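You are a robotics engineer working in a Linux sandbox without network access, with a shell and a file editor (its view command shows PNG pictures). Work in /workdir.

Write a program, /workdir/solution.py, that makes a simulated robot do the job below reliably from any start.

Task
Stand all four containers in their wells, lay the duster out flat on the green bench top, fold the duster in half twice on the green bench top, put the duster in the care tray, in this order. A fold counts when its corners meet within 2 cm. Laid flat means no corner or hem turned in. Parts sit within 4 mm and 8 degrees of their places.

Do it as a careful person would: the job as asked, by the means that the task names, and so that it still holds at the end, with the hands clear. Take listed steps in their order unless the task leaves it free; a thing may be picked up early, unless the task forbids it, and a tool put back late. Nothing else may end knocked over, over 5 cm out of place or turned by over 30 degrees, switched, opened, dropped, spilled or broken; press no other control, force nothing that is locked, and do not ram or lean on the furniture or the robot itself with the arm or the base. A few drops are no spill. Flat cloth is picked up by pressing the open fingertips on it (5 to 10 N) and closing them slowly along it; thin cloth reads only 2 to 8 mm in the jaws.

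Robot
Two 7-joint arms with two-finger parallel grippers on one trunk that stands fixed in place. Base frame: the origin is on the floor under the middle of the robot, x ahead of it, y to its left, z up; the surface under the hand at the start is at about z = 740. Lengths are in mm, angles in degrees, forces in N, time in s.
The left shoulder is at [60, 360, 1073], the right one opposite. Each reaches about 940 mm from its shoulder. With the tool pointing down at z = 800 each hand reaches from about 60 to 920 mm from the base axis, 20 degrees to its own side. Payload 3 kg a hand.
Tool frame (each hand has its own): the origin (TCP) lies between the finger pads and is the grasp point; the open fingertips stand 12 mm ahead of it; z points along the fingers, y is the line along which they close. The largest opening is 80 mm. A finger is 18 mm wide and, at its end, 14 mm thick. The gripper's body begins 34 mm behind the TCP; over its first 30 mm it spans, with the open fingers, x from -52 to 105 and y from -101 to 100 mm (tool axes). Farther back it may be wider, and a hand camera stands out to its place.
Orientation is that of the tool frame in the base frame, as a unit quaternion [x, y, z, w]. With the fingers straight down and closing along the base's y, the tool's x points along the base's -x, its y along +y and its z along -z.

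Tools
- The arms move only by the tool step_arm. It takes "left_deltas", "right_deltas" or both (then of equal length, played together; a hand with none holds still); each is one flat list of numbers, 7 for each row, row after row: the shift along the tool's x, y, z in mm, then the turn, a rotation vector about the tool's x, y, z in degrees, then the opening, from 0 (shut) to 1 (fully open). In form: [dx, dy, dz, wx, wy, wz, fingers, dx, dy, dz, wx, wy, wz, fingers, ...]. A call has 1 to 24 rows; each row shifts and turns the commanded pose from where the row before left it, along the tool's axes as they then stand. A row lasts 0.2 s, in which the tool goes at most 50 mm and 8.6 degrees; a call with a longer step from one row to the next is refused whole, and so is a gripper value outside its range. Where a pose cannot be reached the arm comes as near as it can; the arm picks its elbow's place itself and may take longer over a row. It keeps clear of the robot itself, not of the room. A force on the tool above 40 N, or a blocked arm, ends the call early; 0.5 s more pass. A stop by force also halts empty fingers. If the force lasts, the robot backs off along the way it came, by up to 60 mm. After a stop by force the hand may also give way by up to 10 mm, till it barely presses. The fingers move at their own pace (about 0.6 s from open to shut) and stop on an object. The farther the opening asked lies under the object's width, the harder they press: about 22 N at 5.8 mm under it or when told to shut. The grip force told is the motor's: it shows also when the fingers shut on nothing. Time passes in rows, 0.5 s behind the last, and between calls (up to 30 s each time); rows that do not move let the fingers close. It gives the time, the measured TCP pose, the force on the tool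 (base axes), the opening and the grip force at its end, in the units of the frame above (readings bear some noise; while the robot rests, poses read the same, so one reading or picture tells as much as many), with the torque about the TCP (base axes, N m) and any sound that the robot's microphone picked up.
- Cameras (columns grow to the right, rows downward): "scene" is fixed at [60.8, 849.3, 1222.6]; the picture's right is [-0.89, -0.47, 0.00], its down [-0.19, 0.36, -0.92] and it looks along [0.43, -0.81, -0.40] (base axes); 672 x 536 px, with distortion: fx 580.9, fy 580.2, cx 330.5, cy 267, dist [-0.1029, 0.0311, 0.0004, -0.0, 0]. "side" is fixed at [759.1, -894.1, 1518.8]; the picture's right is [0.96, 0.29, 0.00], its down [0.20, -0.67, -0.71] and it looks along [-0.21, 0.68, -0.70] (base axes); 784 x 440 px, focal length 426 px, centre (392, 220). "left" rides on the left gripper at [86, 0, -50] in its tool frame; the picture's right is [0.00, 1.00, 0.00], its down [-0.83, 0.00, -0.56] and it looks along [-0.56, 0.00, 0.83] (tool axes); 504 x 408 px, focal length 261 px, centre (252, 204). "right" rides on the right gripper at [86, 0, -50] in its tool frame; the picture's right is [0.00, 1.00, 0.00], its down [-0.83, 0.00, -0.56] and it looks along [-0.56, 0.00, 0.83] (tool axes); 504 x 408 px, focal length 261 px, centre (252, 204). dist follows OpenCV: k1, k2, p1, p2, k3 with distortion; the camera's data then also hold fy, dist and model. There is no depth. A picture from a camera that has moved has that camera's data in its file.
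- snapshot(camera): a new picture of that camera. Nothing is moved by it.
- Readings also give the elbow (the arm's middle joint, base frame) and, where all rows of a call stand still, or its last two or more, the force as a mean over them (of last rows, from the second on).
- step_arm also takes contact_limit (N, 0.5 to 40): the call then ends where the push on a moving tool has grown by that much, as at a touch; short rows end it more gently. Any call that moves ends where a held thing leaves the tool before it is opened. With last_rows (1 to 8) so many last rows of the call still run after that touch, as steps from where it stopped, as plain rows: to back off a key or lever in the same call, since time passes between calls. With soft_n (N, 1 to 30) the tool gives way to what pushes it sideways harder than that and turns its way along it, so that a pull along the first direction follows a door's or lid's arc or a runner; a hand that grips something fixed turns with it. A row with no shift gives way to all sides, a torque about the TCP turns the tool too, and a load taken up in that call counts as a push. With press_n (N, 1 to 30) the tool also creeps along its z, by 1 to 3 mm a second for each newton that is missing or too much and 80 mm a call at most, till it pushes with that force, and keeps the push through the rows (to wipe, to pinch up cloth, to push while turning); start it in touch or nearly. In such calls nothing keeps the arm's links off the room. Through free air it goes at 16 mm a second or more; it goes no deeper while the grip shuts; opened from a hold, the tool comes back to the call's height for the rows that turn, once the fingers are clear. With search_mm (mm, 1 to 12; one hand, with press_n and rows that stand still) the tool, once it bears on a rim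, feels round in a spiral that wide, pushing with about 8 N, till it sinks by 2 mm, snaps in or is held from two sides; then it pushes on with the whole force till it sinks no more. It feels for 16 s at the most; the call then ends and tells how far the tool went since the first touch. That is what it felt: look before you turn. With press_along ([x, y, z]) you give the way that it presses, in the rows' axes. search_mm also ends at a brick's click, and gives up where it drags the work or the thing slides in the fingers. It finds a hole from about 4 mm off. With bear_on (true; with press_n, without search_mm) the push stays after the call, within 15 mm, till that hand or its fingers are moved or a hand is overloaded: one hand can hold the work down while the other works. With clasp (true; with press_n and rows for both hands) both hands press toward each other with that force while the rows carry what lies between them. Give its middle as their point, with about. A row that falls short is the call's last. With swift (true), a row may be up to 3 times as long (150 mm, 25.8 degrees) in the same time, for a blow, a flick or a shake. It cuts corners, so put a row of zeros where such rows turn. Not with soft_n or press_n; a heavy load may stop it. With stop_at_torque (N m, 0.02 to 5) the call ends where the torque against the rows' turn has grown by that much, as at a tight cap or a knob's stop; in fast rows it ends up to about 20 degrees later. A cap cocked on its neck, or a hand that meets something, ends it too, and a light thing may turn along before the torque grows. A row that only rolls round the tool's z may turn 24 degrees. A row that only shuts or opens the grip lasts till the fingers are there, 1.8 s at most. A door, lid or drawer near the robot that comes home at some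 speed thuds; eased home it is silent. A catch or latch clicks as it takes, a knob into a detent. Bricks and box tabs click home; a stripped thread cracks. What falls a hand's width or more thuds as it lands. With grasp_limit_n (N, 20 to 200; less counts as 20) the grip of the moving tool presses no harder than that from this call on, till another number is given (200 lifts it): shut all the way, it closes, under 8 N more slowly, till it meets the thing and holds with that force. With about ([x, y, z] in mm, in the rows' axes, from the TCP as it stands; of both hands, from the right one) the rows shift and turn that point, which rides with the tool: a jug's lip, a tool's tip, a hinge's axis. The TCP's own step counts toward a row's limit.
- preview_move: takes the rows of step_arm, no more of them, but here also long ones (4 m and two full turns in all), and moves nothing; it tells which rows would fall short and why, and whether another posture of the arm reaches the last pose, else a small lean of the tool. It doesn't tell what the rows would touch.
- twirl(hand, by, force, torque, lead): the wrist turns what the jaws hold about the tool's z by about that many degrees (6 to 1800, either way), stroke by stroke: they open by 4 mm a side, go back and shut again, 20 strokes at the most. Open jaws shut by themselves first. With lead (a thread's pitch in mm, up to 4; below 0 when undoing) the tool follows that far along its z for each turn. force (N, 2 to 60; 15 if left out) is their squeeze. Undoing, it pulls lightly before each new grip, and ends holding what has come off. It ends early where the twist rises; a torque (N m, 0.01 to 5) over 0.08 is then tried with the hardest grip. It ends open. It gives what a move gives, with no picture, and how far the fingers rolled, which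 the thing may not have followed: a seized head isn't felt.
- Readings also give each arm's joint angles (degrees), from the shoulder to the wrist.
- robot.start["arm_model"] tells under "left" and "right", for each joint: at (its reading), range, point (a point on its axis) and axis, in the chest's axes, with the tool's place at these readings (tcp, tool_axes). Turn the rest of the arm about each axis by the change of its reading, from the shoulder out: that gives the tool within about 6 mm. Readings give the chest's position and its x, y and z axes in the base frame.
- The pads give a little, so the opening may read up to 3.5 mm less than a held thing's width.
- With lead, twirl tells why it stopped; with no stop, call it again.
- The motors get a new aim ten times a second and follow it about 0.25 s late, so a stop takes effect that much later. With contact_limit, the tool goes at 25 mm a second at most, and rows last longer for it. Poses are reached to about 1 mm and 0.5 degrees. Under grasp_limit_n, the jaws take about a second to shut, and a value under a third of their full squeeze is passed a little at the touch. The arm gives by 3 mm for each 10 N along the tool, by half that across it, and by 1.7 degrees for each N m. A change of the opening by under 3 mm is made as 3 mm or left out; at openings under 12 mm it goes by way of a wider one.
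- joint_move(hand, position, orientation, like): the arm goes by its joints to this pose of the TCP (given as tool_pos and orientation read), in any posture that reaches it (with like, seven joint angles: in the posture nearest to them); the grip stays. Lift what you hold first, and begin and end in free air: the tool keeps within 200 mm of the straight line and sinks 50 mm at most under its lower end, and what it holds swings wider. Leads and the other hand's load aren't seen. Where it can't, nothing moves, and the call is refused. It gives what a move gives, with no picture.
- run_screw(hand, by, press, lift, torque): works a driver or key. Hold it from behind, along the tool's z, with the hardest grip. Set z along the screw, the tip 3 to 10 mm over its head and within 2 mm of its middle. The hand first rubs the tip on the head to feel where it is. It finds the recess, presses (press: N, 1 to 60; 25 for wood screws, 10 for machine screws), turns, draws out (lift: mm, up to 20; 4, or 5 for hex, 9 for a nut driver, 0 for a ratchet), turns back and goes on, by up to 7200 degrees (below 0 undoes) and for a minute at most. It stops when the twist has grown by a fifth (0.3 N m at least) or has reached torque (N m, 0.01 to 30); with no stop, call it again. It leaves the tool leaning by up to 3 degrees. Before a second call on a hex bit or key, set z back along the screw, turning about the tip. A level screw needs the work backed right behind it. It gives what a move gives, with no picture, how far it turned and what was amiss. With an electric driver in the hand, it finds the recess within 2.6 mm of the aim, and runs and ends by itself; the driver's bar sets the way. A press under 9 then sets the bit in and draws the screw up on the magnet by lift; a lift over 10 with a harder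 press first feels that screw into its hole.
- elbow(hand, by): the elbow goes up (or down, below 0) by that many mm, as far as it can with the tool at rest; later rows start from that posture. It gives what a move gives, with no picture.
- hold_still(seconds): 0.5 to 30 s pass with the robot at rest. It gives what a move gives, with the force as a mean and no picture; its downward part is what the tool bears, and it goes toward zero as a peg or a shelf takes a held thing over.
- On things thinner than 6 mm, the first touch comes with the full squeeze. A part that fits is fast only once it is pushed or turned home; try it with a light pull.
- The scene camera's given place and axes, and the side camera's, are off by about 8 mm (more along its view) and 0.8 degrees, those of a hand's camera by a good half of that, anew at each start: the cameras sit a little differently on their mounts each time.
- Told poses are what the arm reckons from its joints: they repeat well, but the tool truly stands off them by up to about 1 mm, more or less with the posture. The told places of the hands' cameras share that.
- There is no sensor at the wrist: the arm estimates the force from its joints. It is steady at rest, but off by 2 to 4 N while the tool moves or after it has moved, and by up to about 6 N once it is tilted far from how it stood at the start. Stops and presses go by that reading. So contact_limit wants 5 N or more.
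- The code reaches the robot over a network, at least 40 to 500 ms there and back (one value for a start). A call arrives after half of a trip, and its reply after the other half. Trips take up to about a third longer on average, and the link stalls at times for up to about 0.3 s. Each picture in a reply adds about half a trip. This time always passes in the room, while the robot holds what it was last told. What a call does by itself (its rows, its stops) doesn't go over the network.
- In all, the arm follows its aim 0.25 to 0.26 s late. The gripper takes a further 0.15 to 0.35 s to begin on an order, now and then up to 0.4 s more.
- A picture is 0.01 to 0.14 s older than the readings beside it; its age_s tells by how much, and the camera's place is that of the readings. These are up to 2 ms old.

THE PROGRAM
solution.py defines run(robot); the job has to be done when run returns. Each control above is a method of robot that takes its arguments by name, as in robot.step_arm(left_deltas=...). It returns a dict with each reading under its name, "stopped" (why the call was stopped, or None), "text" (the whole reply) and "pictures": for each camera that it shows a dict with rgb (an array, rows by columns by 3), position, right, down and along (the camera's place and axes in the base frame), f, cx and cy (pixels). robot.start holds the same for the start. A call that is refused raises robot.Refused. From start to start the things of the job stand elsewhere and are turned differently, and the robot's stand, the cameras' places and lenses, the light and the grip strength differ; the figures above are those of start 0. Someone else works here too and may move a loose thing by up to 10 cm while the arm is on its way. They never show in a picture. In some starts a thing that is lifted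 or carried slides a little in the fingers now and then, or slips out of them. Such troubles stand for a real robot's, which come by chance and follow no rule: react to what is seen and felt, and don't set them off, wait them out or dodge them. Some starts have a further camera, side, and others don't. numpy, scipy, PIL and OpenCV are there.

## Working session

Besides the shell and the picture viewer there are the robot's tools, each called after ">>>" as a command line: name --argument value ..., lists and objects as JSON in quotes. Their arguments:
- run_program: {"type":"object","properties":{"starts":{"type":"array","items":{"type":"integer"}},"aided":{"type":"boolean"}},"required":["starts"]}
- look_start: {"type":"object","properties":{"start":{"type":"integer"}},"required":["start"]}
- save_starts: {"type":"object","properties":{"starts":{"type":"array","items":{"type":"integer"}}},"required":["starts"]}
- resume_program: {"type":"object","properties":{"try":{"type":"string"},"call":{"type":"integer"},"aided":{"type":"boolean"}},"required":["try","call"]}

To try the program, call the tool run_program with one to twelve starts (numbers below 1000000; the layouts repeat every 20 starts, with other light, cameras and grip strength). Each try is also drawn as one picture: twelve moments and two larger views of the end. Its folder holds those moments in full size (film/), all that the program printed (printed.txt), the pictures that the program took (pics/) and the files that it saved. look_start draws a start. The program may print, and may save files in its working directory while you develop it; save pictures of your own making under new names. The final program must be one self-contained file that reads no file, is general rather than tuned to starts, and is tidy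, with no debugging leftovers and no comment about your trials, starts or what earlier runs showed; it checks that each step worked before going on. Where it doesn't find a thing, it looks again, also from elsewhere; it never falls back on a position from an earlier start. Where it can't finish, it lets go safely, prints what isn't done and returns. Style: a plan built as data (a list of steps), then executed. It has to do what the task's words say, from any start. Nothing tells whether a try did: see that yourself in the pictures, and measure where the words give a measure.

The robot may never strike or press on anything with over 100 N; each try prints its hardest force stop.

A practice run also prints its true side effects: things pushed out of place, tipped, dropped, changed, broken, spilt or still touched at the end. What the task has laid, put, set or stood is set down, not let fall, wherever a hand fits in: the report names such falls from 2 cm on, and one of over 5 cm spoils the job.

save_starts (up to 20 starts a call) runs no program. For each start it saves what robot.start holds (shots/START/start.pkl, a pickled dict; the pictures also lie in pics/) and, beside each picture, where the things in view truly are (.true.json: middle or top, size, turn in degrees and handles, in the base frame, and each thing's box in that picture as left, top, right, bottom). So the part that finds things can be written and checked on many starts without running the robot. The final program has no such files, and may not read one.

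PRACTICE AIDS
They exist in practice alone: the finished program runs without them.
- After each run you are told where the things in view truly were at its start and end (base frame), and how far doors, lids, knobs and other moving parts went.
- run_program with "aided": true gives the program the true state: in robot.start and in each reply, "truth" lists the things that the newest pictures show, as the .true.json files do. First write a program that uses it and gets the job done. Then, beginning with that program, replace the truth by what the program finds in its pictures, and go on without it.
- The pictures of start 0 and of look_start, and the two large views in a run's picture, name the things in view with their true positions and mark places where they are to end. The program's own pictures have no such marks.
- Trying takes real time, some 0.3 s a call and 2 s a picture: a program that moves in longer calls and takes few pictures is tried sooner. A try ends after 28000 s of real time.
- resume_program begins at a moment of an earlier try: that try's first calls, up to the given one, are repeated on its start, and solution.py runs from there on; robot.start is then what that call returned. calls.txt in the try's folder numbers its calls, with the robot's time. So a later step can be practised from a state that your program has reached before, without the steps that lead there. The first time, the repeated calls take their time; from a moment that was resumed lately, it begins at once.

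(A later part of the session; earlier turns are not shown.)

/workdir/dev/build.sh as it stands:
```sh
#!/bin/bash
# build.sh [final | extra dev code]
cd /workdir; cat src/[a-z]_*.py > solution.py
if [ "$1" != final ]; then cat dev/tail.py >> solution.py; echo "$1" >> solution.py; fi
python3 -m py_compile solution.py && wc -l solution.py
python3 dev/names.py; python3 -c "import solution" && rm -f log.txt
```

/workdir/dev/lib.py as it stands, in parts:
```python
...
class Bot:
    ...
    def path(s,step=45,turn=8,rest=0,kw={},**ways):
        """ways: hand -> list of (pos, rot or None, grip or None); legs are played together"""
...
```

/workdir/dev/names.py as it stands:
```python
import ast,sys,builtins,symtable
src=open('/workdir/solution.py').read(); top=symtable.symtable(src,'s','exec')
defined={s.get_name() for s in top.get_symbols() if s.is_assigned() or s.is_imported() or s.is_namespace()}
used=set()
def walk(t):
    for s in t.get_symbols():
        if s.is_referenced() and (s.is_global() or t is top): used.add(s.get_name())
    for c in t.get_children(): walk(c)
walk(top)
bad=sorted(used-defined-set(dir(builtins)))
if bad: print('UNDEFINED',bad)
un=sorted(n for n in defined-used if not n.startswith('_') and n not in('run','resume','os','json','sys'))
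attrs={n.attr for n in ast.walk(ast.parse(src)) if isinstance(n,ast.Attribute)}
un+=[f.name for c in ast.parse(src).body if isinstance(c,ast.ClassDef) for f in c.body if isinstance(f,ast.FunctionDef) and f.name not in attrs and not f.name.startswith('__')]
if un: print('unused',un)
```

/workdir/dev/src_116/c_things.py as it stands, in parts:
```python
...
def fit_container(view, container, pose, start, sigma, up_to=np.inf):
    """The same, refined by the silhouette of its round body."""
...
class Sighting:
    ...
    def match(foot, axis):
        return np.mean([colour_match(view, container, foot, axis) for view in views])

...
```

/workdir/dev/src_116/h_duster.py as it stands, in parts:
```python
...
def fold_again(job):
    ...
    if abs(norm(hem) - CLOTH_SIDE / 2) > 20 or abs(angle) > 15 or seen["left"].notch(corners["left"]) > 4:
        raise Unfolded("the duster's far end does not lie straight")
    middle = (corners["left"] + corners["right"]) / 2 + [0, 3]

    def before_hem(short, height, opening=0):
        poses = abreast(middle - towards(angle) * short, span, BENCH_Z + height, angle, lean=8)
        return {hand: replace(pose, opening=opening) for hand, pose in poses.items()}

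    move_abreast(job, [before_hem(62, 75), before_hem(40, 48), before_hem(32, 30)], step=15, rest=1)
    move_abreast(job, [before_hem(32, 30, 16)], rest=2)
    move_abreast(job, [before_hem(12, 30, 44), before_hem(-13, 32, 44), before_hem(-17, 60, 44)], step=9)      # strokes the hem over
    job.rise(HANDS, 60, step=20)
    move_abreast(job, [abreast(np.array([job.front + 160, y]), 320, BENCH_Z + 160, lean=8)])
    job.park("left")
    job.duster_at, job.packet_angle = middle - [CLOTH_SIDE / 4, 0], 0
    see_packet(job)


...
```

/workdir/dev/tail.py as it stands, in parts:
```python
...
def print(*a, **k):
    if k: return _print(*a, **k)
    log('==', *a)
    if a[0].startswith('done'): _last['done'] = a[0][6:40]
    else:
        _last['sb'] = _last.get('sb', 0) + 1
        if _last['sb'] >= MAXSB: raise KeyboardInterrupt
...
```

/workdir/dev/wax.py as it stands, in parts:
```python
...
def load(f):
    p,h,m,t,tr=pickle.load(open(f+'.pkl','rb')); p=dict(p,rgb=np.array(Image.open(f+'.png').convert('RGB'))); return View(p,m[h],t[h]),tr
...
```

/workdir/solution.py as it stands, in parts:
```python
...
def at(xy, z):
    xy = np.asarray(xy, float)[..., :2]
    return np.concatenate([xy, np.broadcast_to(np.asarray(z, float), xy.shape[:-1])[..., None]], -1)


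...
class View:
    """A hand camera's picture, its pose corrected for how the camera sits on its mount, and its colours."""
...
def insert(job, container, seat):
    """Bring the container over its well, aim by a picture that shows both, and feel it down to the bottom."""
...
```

View /workdir/dev/v.png

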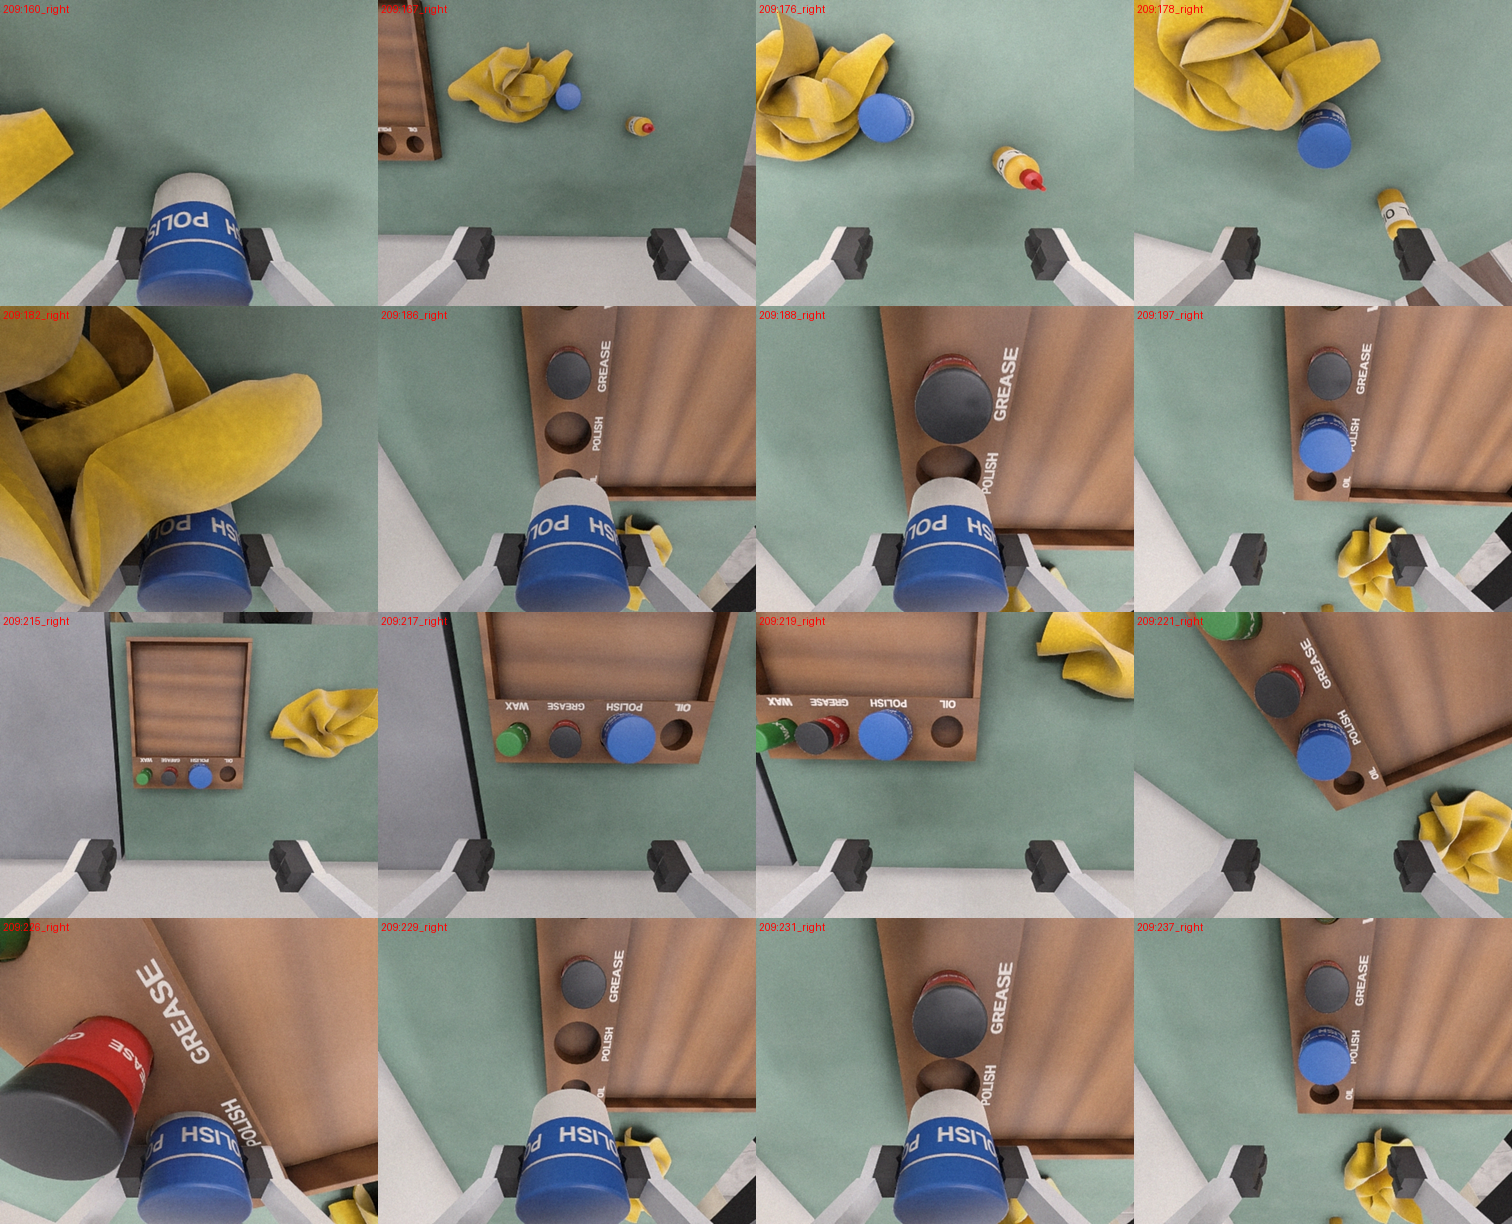

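```bash
cd /workdir; grep -n "def fit_container" -A32 src/c_things.py; cat > dev/f9.py <<'E'
import sys,glob,json,numpy as np
sys.path.insert(0,'/workdir')
from PIL import Image
import solution as S
np.set_printoptions(precision=1,suppress=True,linewidth=200)
for d in sorted(glob.glob(f'/workdir/runs/116_start*')):
    fs=sorted(glob.glob(d+'/pics/*_*.png'),key=lambda f:int(f.split('/')[-1].split('_')[0]))[:110]
    out=[]; tint={}
    for f in fs:
        p=json.load(open(f[:-4]+'.json')); h=f.split('_')[-1][:-4]
        if h not in S.HANDS: continue
        if h not in tint and p['position'][2]>1100 and int(f.split('/')[-1].split('_')[0])>4:
            p['rgb']=np.array(Image.open(f).convert('RGB')); tint[h]=S.View(p,np.zeros(6)).tint
        if p['position'][2]>880: continue
        r,dn,al=map(np.array,(p['right'],p['down'],p['along']))
        X=-0.83*dn-0.56*al; Z=-0.56*dn+0.83*al
        tcp=np.array(p['position'])-86*X+50*Z
        if Z[2]>-0.99 or tcp[1]<-200: continue
        p['rgb']=np.array(Image.open(f).convert('RGB')); v=S.View(p,np.zeros(6),tint[h])
        best=None
        for c in S.CONTAINERS:
            if abs(tcp[2]-740-c.grip_height)>2.5: continue
            xy,m=S.fit_container(v,c,lambda xy:(S.at(xy,740),S.UP),tcp[:2],[2,2],S.FOOT)
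            if best is None or m>best[1]: best=(c.name[:3],m,(S.at(xy,0)-S.at(tcp,0))@X)
        if best: out.append(f.split('/')[-1].split('_')[0]+':%s %.2f %+.1f'%best)
    print(d[-3:],' | '.join(out))
E
time python dev/f9.py
```

```text
160:def fit_container(view, container, pose, start, sigma, up_to=np.inf):
161-    """The same, refined by the silhouette of its round body."""
162-    shape = container.slice(0, up_to)
163-    rough, match = fit_colours(view, shape, pose, start, sigma)
164-    if match < 0.4:
165-        return rough, match
166-    top = max(part[1] for part in shape.parts if part[3] > container.radius - 1)
167-    heights = np.linspace(0, top, 16)
168-
169-    def outline(values, seen_at=None):
170-        foot, axis = pose(values if seen_at is None else seen_at)
171-        points, spokes = rings(foot, axis, heights, [container.radius] * len(heights), 72)
172-        facing = np.sum((view.place - points[0]) * spokes, -1) > 0
173-        keep = np.zeros(points.shape[:2], bool)
174-        keep[:, facing != np.roll(facing, 1)] = True
175-        keep[0, facing] = True
176-        keep[-1, ~facing] = top == container.height
177-        points, spokes = rings(*pose(values), heights, [container.radius] * len(heights), 72)
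178-        return points[keep], (points + spokes)[keep]
179-
180-    return snap_to_edges(view, outline, rough, np.array(sigma, float), (3, 2), view.find_edges)[0], match
181-
182-
183-@dataclass
184-class Sighting:
185-    foot: np.ndarray
186-    axis: np.ndarray
187-    match: float
188-
189-    @property
190-    def stands(self):
191-        return self.axis[2] > 0.9
192-
200 042:wax 0.84 +0.6 | 066:wax 0.79 +1.7 | 095:gre 0.85 +0.3 | 117:gre 0.86 +2.3 | 144:pol 0.85 +0.1 | 166:pol 0.84 +1.8 | 196:oil 0.72 -0.1
201 042:wax 0.79 -5.5 | 064:wax 0.77 -0.8 | 092:gre 0.84 -4.4 | 118:pol 0.83 -5.3 | 174:oil 0.76 -5.3
202 061:wax 0.76 +1.6 | 105:gre 0.81 -1.0 | 130:gre 0.88 +5.6 | 174:pol 0.85 +4.1 | 227:oil 0.70 +5.1
203 040:wax 0.85 -0.3 | 061:wax 0.83 -14.3 | 088:gre 0.83 -11.4 | 112:pol 0.83 +0.7 | 132:pol 0.83 -12.3 | 162:oil 0.84 -9.5
204 043:wax 0.81 +1.1 | 065:wax 0.83 -1.9 | 092:gre 0.87 -2.6 | 117:pol 0.84 +0.7 | 138:pol 0.85 -3.6 | 160:oil 0.75 +0.7 | 184:oil 0.76 -1.7
205 042:wax 0.81 -1.1 | 064:wax 0.85 -9.9 | 091:gre 0.85 -7.3 | 118:pol 0.83 -7.2 | 147:oil 0.82 -6.7
206 044:wax 0.83 +0.4 | 076:gre 0.83 -2.5 | 098:gre 0.83 -3.7 | 123:pol 0.85 -4.1 | 141:oil 0.30 +16.8 | 151:pol 0.81 -2.0 | 178:oil 0.76 -4.1 | 202:oil 0.79 -1.6
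207 041:wax 0.81 -2.5 | 062:wax 0.82 -1.0 | 088:gre 0.83 -3.8 | 109:gre 0.87 -2.8 | 135:pol 0.84 -2.6 | 164:oil 0.80 -3.5 | 187:oil 0.73 -3.2
208 042:wax 0.81 -1.6 | 066:wax 0.84 +1.9 | 157:wax 0.82 +3.5 | 183:gre 0.87 +1.0 | 205:gre 0.81 +1.0 | 230:pol 0.82 +2.4 | 251:pol 0.83 +3.0 | 280:oil 0.76 +4.1
209 042:wax 0.85 -5.7 | 088:gre 0.83 -3.1 | 114:gre 0.85 -9.0 | 140:pol 0.82 -8.5 | 160:pol 0.83 -9.9 | 182:pol 0.61 -32.6 | 252:oil 0.81 -7.7
210 044:wax 0.73 -4.9 | 094:gre 0.83 +4.3 | 139:pol 0.86 +3.6 | 166:oil 0.79 -5.1 | 186:oil 0.73 +3.8
211 045:wax 0.83 +0.3 | 067:wax 0.85 -8.4 | 095:gre 0.86 -4.2 | 120:pol 0.83 -5.0 | 151:oil 0.78 -5.0
real	0m7.185s
user	0m6.931s
sys	0m0.282s
```

```bash
cd /workdir; python - <<'E'
import sys; sys.path.insert(0,'/workdir/dev')
p='src/h_duster.py'; t=open(p).read()
for a,b in (("[before_hem(62, 75), before_hem(40, 48), before_hem(32, 30)]","[before_hem(65, 75), before_hem(43, 48), before_hem(35, 30)]"),
            ("[before_hem(32, 30, 16)]","[before_hem(35, 30, 16)]"),
            ("[before_hem(12, 30, 44), before_hem(-13, 32, 44), before_hem(-17, 60, 44)]","[before_hem(15, 30, 44), before_hem(-11, 32, 44), before_hem(-15, 60, 44)]")):
    assert t.count(a)==1; t=t.replace(a,b)
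open(p,'w').write(t)
E
dev/build.sh final; diff solution.py dev/solution_116.py; python - <<'E'
import re
t=open('/workdir/solution.py').read().split('\n')
for i,l in enumerate(t):
    if re.match(r'(def|class|@|# -----)',l) and not t[i-1].startswith('@'):
        k=0
        while t[i-1-k]=='': k+=1
        prev=t[i-1-k]
        want=1 if prev.startswith('# -----') else 2
        if k!=want: print(i+1,k,want,l[:60])
print(max(map(len,t)))
E
cat src/c_things.py
```

```text
1952 solution.py
1836,1838c1836,1838
<     move_abreast(job, [before_hem(65, 75), before_hem(43, 48), before_hem(35, 30)], step=15, rest=1)
<     move_abreast(job, [before_hem(35, 30, 16)], rest=2)
<     move_abreast(job, [before_hem(15, 30, 44), before_hem(-11, 32, 44), before_hem(-15, 60, 44)], step=9)      # strokes the hem over
---
>     move_abreast(job, [before_hem(62, 75), before_hem(40, 48), before_hem(32, 30)], step=15, rest=1)
>     move_abreast(job, [before_hem(32, 30, 16)], rest=2)
>     move_abreast(job, [before_hem(12, 30, 44), before_hem(-13, 32, 44), before_hem(-17, 60, 44)], step=9)      # strokes the hem over
539 1 2 # ----------------------------------------------------------
749 1 2 # ----------------------------------------------------------
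920 3 2 # ----------------------------------------------------------
155

# ---------------------------------------------------------------- finding the tray and the containers

def snap_to_edges(view, outline, start, sigma, reaches, find_edges):
    """Adjust a model's values until its outline(values) -> (points, outward points) lies on the picture's edges.

    Gives the values, the outline's pixels, and which of these lie on an edge.
    """
    values = np.array(start, float)
    for reach in reaches:
        points, outer = outline(values)
        pixels = view.project(points)
        normals = unit(view.project(outer) - pixels)
        found, strength = find_edges(pixels, normals, reach)
        used = view.shows(pixels) & (strength > 3)

        def gaps(trial):
            return np.sum((view.project(outline(trial, values)[0]) - found) * normals, -1)

        fit = least_squares(lambda trial: np.r_[gaps(trial)[used] / 0.5, (trial - start) / sigma], values, loss="cauchy", x_scale=sigma)
        on_edge, values = used & (abs(gaps(fit.x)) < 1), fit.x
    return values, pixels, on_edge


@dataclass
class Tray:
    middle: np.ndarray
    angle: float
    lift: float = 0.0       # how much higher than it is the tray seems in the picture it was fitted to

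    def spot(self, local):
        local = np.asarray(local, float)
        return self.middle + local[..., :1] * towards(self.angle) + local[..., 1:2] * towards(self.angle + 90)

    def local(self, xy):
        offset = np.asarray(xy, float)[..., :2] - self.middle
        return np.stack([offset @ towards(self.angle), offset @ towards(self.angle + 90)], -1)

    def distance(self, xy):
        return norm(np.maximum(abs(self.local(xy)) - TRAY_HALF, 0))


def rough_tray(view, area, angles):
    """The best match of the tray's shape with the wood seen inside area = (x0, y0, x1, y1)."""
    pitch = 3.0
    xs, ys = np.arange(area[0], area[2], pitch), np.arange(area[1], area[3], pitch)
    pixels = view.project(at(np.stack(np.meshgrid(xs, ys, indexing="ij"), -1), TRAY_TOP - 6))
    wood, bench = (view.sample(view.masks[name], pixels) * view.shows(pixels) for name in ("wood", "bench"))
    offsets = np.stack(np.meshgrid(*[np.arange(-70, 71) * pitch] * 2, indexing="ij"), -1)
    best = (-np.inf, None)
    for angle in angles:
        gap = Tray(np.zeros(2), angle).distance(offsets)
        inner, band = (gap == 0).astype(np.float32), ((gap > 0) & (gap < 20)).astype(np.float32)
        score = cv2.filter2D(wood - bench, -1, inner - band, borderType=cv2.BORDER_CONSTANT) / (inner + band).sum()
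        i, j = np.unravel_index(score.argmax(), score.shape)
        if score[i, j] > best[0]:
            best = (score[i, j], Tray(np.array([xs[i], ys[j]]), angle))
    return best[1] if best[0] > 0.3 else None


def fit_tray(view, guess, free_wells):
    """The tray's pose from its silhouette and the rims of its empty wells, and how much of those was seen."""
    eye = guess.local(view.place)
    ring = np.stack([towards(a) for a in range(0, 360, 8)])
    local = [np.array(well[:2]) + well[2] * ring for well in free_wells]
    outward, heights = [ring] * len(local), [np.full(len(ring), TRAY_TOP)] * len(local)
    for normal in np.array([[1, 0], [-1, 0], [0, 1], [0, -1]]):
        side = (normal + np.outer(np.linspace(-0.9, 0.9, 25), across(normal))) * TRAY_HALF
        local.append(side)
        outward.append(np.tile(normal, (len(side), 1)))
        heights.append(np.full(len(side), BENCH_Z if (eye - side[0]) @ normal > 0 else TRAY_TOP))
    local, outward, heights = map(np.concatenate, (local, outward, heights))

    def outline(values, _=None):
        tray = Tray(values[:2], values[2])
        return at(tray.spot(local), heights + values[3]), at(tray.spot(local + outward), heights + values[3])

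    def find_edges(pixels, normals, reach):
        rims, wood = len(free_wells) * len(ring), view.masks["wood"]
        return map(np.concatenate, zip(view.find_edges(pixels[:rims], normals[:rims], reach),
                                       view.find_edges(pixels[rims:], normals[rims:], reach, wood, ~wood)))

    start, sigma = np.r_[guess.middle, guess.angle, 0], np.array([10, 10, 3, ((view.place[2] - TRAY_TOP) / 240) ** 2])
    values, pixels, on_edge = snap_to_edges(view, outline, start, sigma, (10, 6, 3, 2), find_edges)
    bare = cv2.dilate((view.masks["wood"] | view.masks["bench"]).astype(np.uint8), np.ones((5, 5), np.uint8))
    unhidden = view.shows(pixels) & (view.sample(bare, pixels) > 0.5)
    return Tray(values[:2], values[2], values[3]), on_edge.sum() / max(unhidden.sum(), 50)


def fit_mount(views, front, end, tray):
    """How a camera sits on its mount, from how its views disagree about the bench's edges and the tray.

    Gives the mount and where this camera then sees the front edge and the left end.
    """
    edges, trays = [], []
    for view in views:
        for axis, outward, position in ((0, (-1, 0), front), (1, (0, 1), end)):
            pixels = bench_edge(view, outward, position)
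            if pixels is not None:
                edges.append((view, axis, pixels))
        if view.shows(view.project(at(tray.spot(TRAY_CORNERS * 0.6), TRAY_TOP))).all():
            seen, share = fit_tray(view, tray, [container.well for container in CONTAINERS])
            if share > 0.6:
                trays.append((view, view.project(at(seen.spot(TRAY_CORNERS), TRAY_TOP + seen.lift))))
    if sum(axis == 0 for _, axis, _ in edges) < 4:
        raise Setback("the bench's front edge was not seen often enough")
    start = np.r_[np.zeros(6), front, end, tray.middle, tray.angle]

    def misfit(values):
        for view in views:
            view.seat(values[:6])
        errors = [view.on_plane(pixels, BENCH_Z)[:, axis] - values[6 + axis] for view, axis, pixels in edges]
        errors += [(view.on_plane(pixels, TRAY_TOP) - Tray(values[8:10], values[10]).spot(TRAY_CORNERS)).ravel() / 1.5
                   for view, pixels in trays]
        return np.r_[np.concatenate(errors) / 0.6, (values - start) / [4, 4, 5, 0.5, 0.5, 0.5, 30, 30, 30, 30, 10]]

    values = least_squares(misfit, start, loss="soft_l1", f_scale=2).x
    return values[:6], values[6], values[7]


def rings(foot, axis, heights, radii, count=36):
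    """Circles about a container's axis, and the outward direction at each of their points."""
    first = unit(np.cross(axis, [0.6, 0.64, 0.48]))
    angles = np.linspace(0, 2 * np.pi, count, endpoint=False)[:, None]
    spokes = np.cos(angles) * first + np.sin(angles) * np.cross(axis, first)
    return foot + np.asarray(heights, float)[:, None, None] * axis + np.asarray(radii, float)[:, None, None] * spokes, spokes


def surface(container, foot, axis):
    return np.vstack([rings(foot, axis, np.linspace(*part[:2], 4), np.linspace(*part[2:4], 4), 16)[0].reshape(-1, 3)
                      for part in container.parts])


def colour_match(view, container, foot, axis):
    """How well the picture's colours agree with the container in this pose: 1 at best, about 0 on bare bench."""
    parts = sorted(container.parts, key=lambda part: part[0] * np.sign((view.place - foot) @ axis))
    hulls = [view.project(rings(foot, axis, part[:2], part[2:4], 16)[0].reshape(-1, 3)) for part in parts]
    low, high = (np.clip(bound, 0, view.rgb.shape[1::-1]).astype(int)
                 for bound in (np.min(hulls, (0, 1)) - 5, np.max(hulls, (0, 1)) + 6))
    if (high - low).min() < 8:
        return 0.0
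    drawing = np.zeros((high - low)[::-1], np.uint8)
    for number, hull in enumerate(hulls, 1):
        cv2.fillConvexPoly(drawing, cv2.convexHull(((hull - low - 0.5) * 8).astype(np.int32)), number, shift=3)
    window = np.s_[low[1]:high[1], low[0]:high[0]]
    hits = sum(view.masks[part[4]][window][drawing == number].sum() for number, part in enumerate(parts, 1))
    fringe = (cv2.dilate(drawing, np.ones((7, 7), np.uint8)) > 0) & (drawing == 0)
    spill = view.masks[container.colour][window][fringe].sum()
    return (hits - spill) / max(cv2.contourArea(cv2.convexHull(np.concatenate(hulls).astype(np.float32))), (drawing > 0).sum(), 1)


def fit_colours(view, container, pose, start, sigma):
    """Fit the values of pose(values) -> (foot, axis) by the container's colours; gives them and the match."""
    start = np.array(start, float)
    fit = minimize(lambda values: -colour_match(view, container, *pose(values)), start, method="Nelder-Mead",
                   options={"initial_simplex": np.vstack([start, start + np.diag(sigma) / 2]), "xatol": 0.5, "fatol": 0.01, "maxfev": 90})
    return fit.x, -fit.fun


def fit_container(view, container, pose, start, sigma, up_to=np.inf):
    """The same, refined by the silhouette of its round body."""
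    shape = container.slice(0, up_to)
    rough, match = fit_colours(view, shape, pose, start, sigma)
    if match < 0.4:
        return rough, match
    top = max(part[1] for part in shape.parts if part[3] > container.radius - 1)
    heights = np.linspace(0, top, 16)

    def outline(values, seen_at=None):
        foot, axis = pose(values if seen_at is None else seen_at)
        points, spokes = rings(foot, axis, heights, [container.radius] * len(heights), 72)
        facing = np.sum((view.place - points[0]) * spokes, -1) > 0
        keep = np.zeros(points.shape[:2], bool)
        keep[:, facing != np.roll(facing, 1)] = True
        keep[0, facing] = True
        keep[-1, ~facing] = top == container.height
        points, spokes = rings(*pose(values), heights, [container.radius] * len(heights), 72)
        return points[keep], (points + spokes)[keep]

    return snap_to_edges(view, outline, rough, np.array(sigma, float), (3, 2), view.find_edges)[0], match


@dataclass
class Sighting:
    foot: np.ndarray
    axis: np.ndarray
    match: float

    @property
    def stands(self):
        return self.axis[2] > 0.9

    @property
    def lies(self):
        return abs(self.axis[2]) <= 0.9

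    def middle(self, container):
        return self.foot + self.axis * container.height / 2


def is_reversed(views, container, seen):
    """Whether the lettering shows at the wrong end."""
    def contrast(height):
        points, spokes = rings(seen.foot, seen.axis, height + np.arange(-3, 4), [container.radius] * 7)
        facing = [points[np.sum(unit(view.place - points) * spokes, -1) > 0.5] for view in views]
        return sum(view.sample(view.rgb, view.project(shown)).min(-1).std() for view, shown in zip(views, facing) if len(shown))

    return container.lettering is not None and contrast(container.lettering) < contrast(container.height - container.lettering)


def guesses(view, container, floor):
    """The ways in which the container may stand or lie on a floor of this height, by this picture."""
    count, _, stats, middles = cv2.connectedComponentsWithStats(view.masks[container.colour].astype(np.uint8))
    blobs = [k for k in np.argsort(-stats[:, 4]) if k and stats[k, 4] >= 12][:4]
    marked = max((part for part in container.parts if part[4] == container.colour), key=lambda part: part[2])
    level = (marked[0] + marked[1]) / 2

    def standing(values):
        return at(values, floor), UP

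    def upended(values):
        return at(values, floor + container.height), -UP

    def lying(values):
        axis = at(towards(values[2]), 0)
        return at(values, floor + container.radius) - level * axis, axis

    for pixel in middles[blobs] + 0.5:
        values, match = fit_container(view, container, standing, view.on_plane(pixel, floor + level), [8, 8])
        yield Sighting(*standing(values), match)
        if match < 0.85:
            xy = view.on_plane(pixel, floor + container.radius)
            angle = max(range(0, 360, 20), key=lambda a: colour_match(view, container, *lying([*xy, a])))
            values, match = fit_container(view, container, lying, [*xy, angle], [8, 8, 20])
            yield Sighting(*lying(values), match - 0.08)
            if container.can_stand_on_top:
                values, match = fit_container(view, container, upended, xy, [12, 12])
                yield Sighting(*upended(values), match - 0.08)


def find_again(view, container, seen):
    """The container near where it was seen, at the same height and slant."""
    def pose(values):
        axis = turn("z", values[2] * seen.lies).apply(seen.axis)
        return seen.foot + at(values, 0) + (seen.axis - axis) * container.height / 2, axis

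    values, match = fit_container(view, container, pose, np.zeros(3), [8, 8, 12])
    return Sighting(*pose(values), match)


def settle_on(views, container, candidates):
    """The sighting that suits all of these pictures best; it may lean, or lie on top of something."""
    def match(foot, axis):
        return np.mean([colour_match(view, container, foot, axis) for view in views])

    best = max((replace(seen, match=match(seen.foot, seen.axis)) for seen in candidates), key=lambda seen: seen.match)

    def pose(values):
        axis = unit(best.axis + values[3:])
        return best.foot + values[:3] + (best.axis - axis) * container.height / 2, axis

    free = minimize(lambda values: -match(*pose(values)), np.zeros(6), method="Nelder-Mead",
                    options={"initial_simplex": np.vstack([np.zeros(6), np.diag([5, 5, 10, 0.25, 0.25, 0.25])]), "maxfev": 400})
    if -free.fun > best.match + 0.07:
        best = Sighting(*pose(free.x), -free.fun)
    if best.lies and is_reversed(views, container, best):
        best = Sighting(best.foot + best.axis * container.height, -best.axis, best.match)
    return best
```

```bash
cd /workdir; python - <<'E'
import glob
fs=sorted(glob.glob('src/[a-z]_*.py'))
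for i,f in enumerate(fs):
    t=open(f).read().strip('\n')+'\n'
    open(f,'w').write(('\n\n' if i else '')+t)
E
dev/build.sh final; diff -B solution.py dev/solution_116.py | grep -c '^[<>] .'; grep -n -B3 '^# -----' solution.py | grep -v '^--' | awk -F'[-:]' '{print $1": "substr($0,length($1)+2,50)}' | head -40; tail -5 solution.py
```

```text
1953 solution.py
6
105:     """The duster has lost its shape and has to be
106: 
107: 
108: # ------------------------------------------------
156:     return middle, np.linalg.svd(points[on_line] -
157: 
158: 
159: # ------------------------------------------------
268:     return middle + np.outer(span, direction) if o
269: 
270: 
271: # ------------------------------------------------
537:     return best
538: 
539: 
540: # ------------------------------------------------
748:     return points[gaps < gaps.min() + 3]
749: 
750: 
751: # ------------------------------------------------
918:             self.opening.update({hand: self.width(
919: 
920: 
921: # ------------------------------------------------
1086:     job.duster_at = np.array([job.front + 250, job
1087: 
1088: 
1089: # ------------------------------------------------
1436:     job.stowed.append(container)
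1437: 
1438: 
1439: # ------------------------------------------------
1723:     raise Setback("the duster will not lie flat")
1724: 
1725: 
1726: # ------------------------------------------------
1907:         raise Setback("not seen in the wells: " + 
1908: 
1909: 
1910: # ------------------------------------------------
            if setbacks[step] >= step.tries or (step is FLATTEN and job.reading["clock"] > PATIENCE):
                print("not done: " + "; ".join(step.what for step in PLAN[index:]))
                return
            if isinstance(trouble, Unfolded):
                index = PLAN.index(FLATTEN)
```

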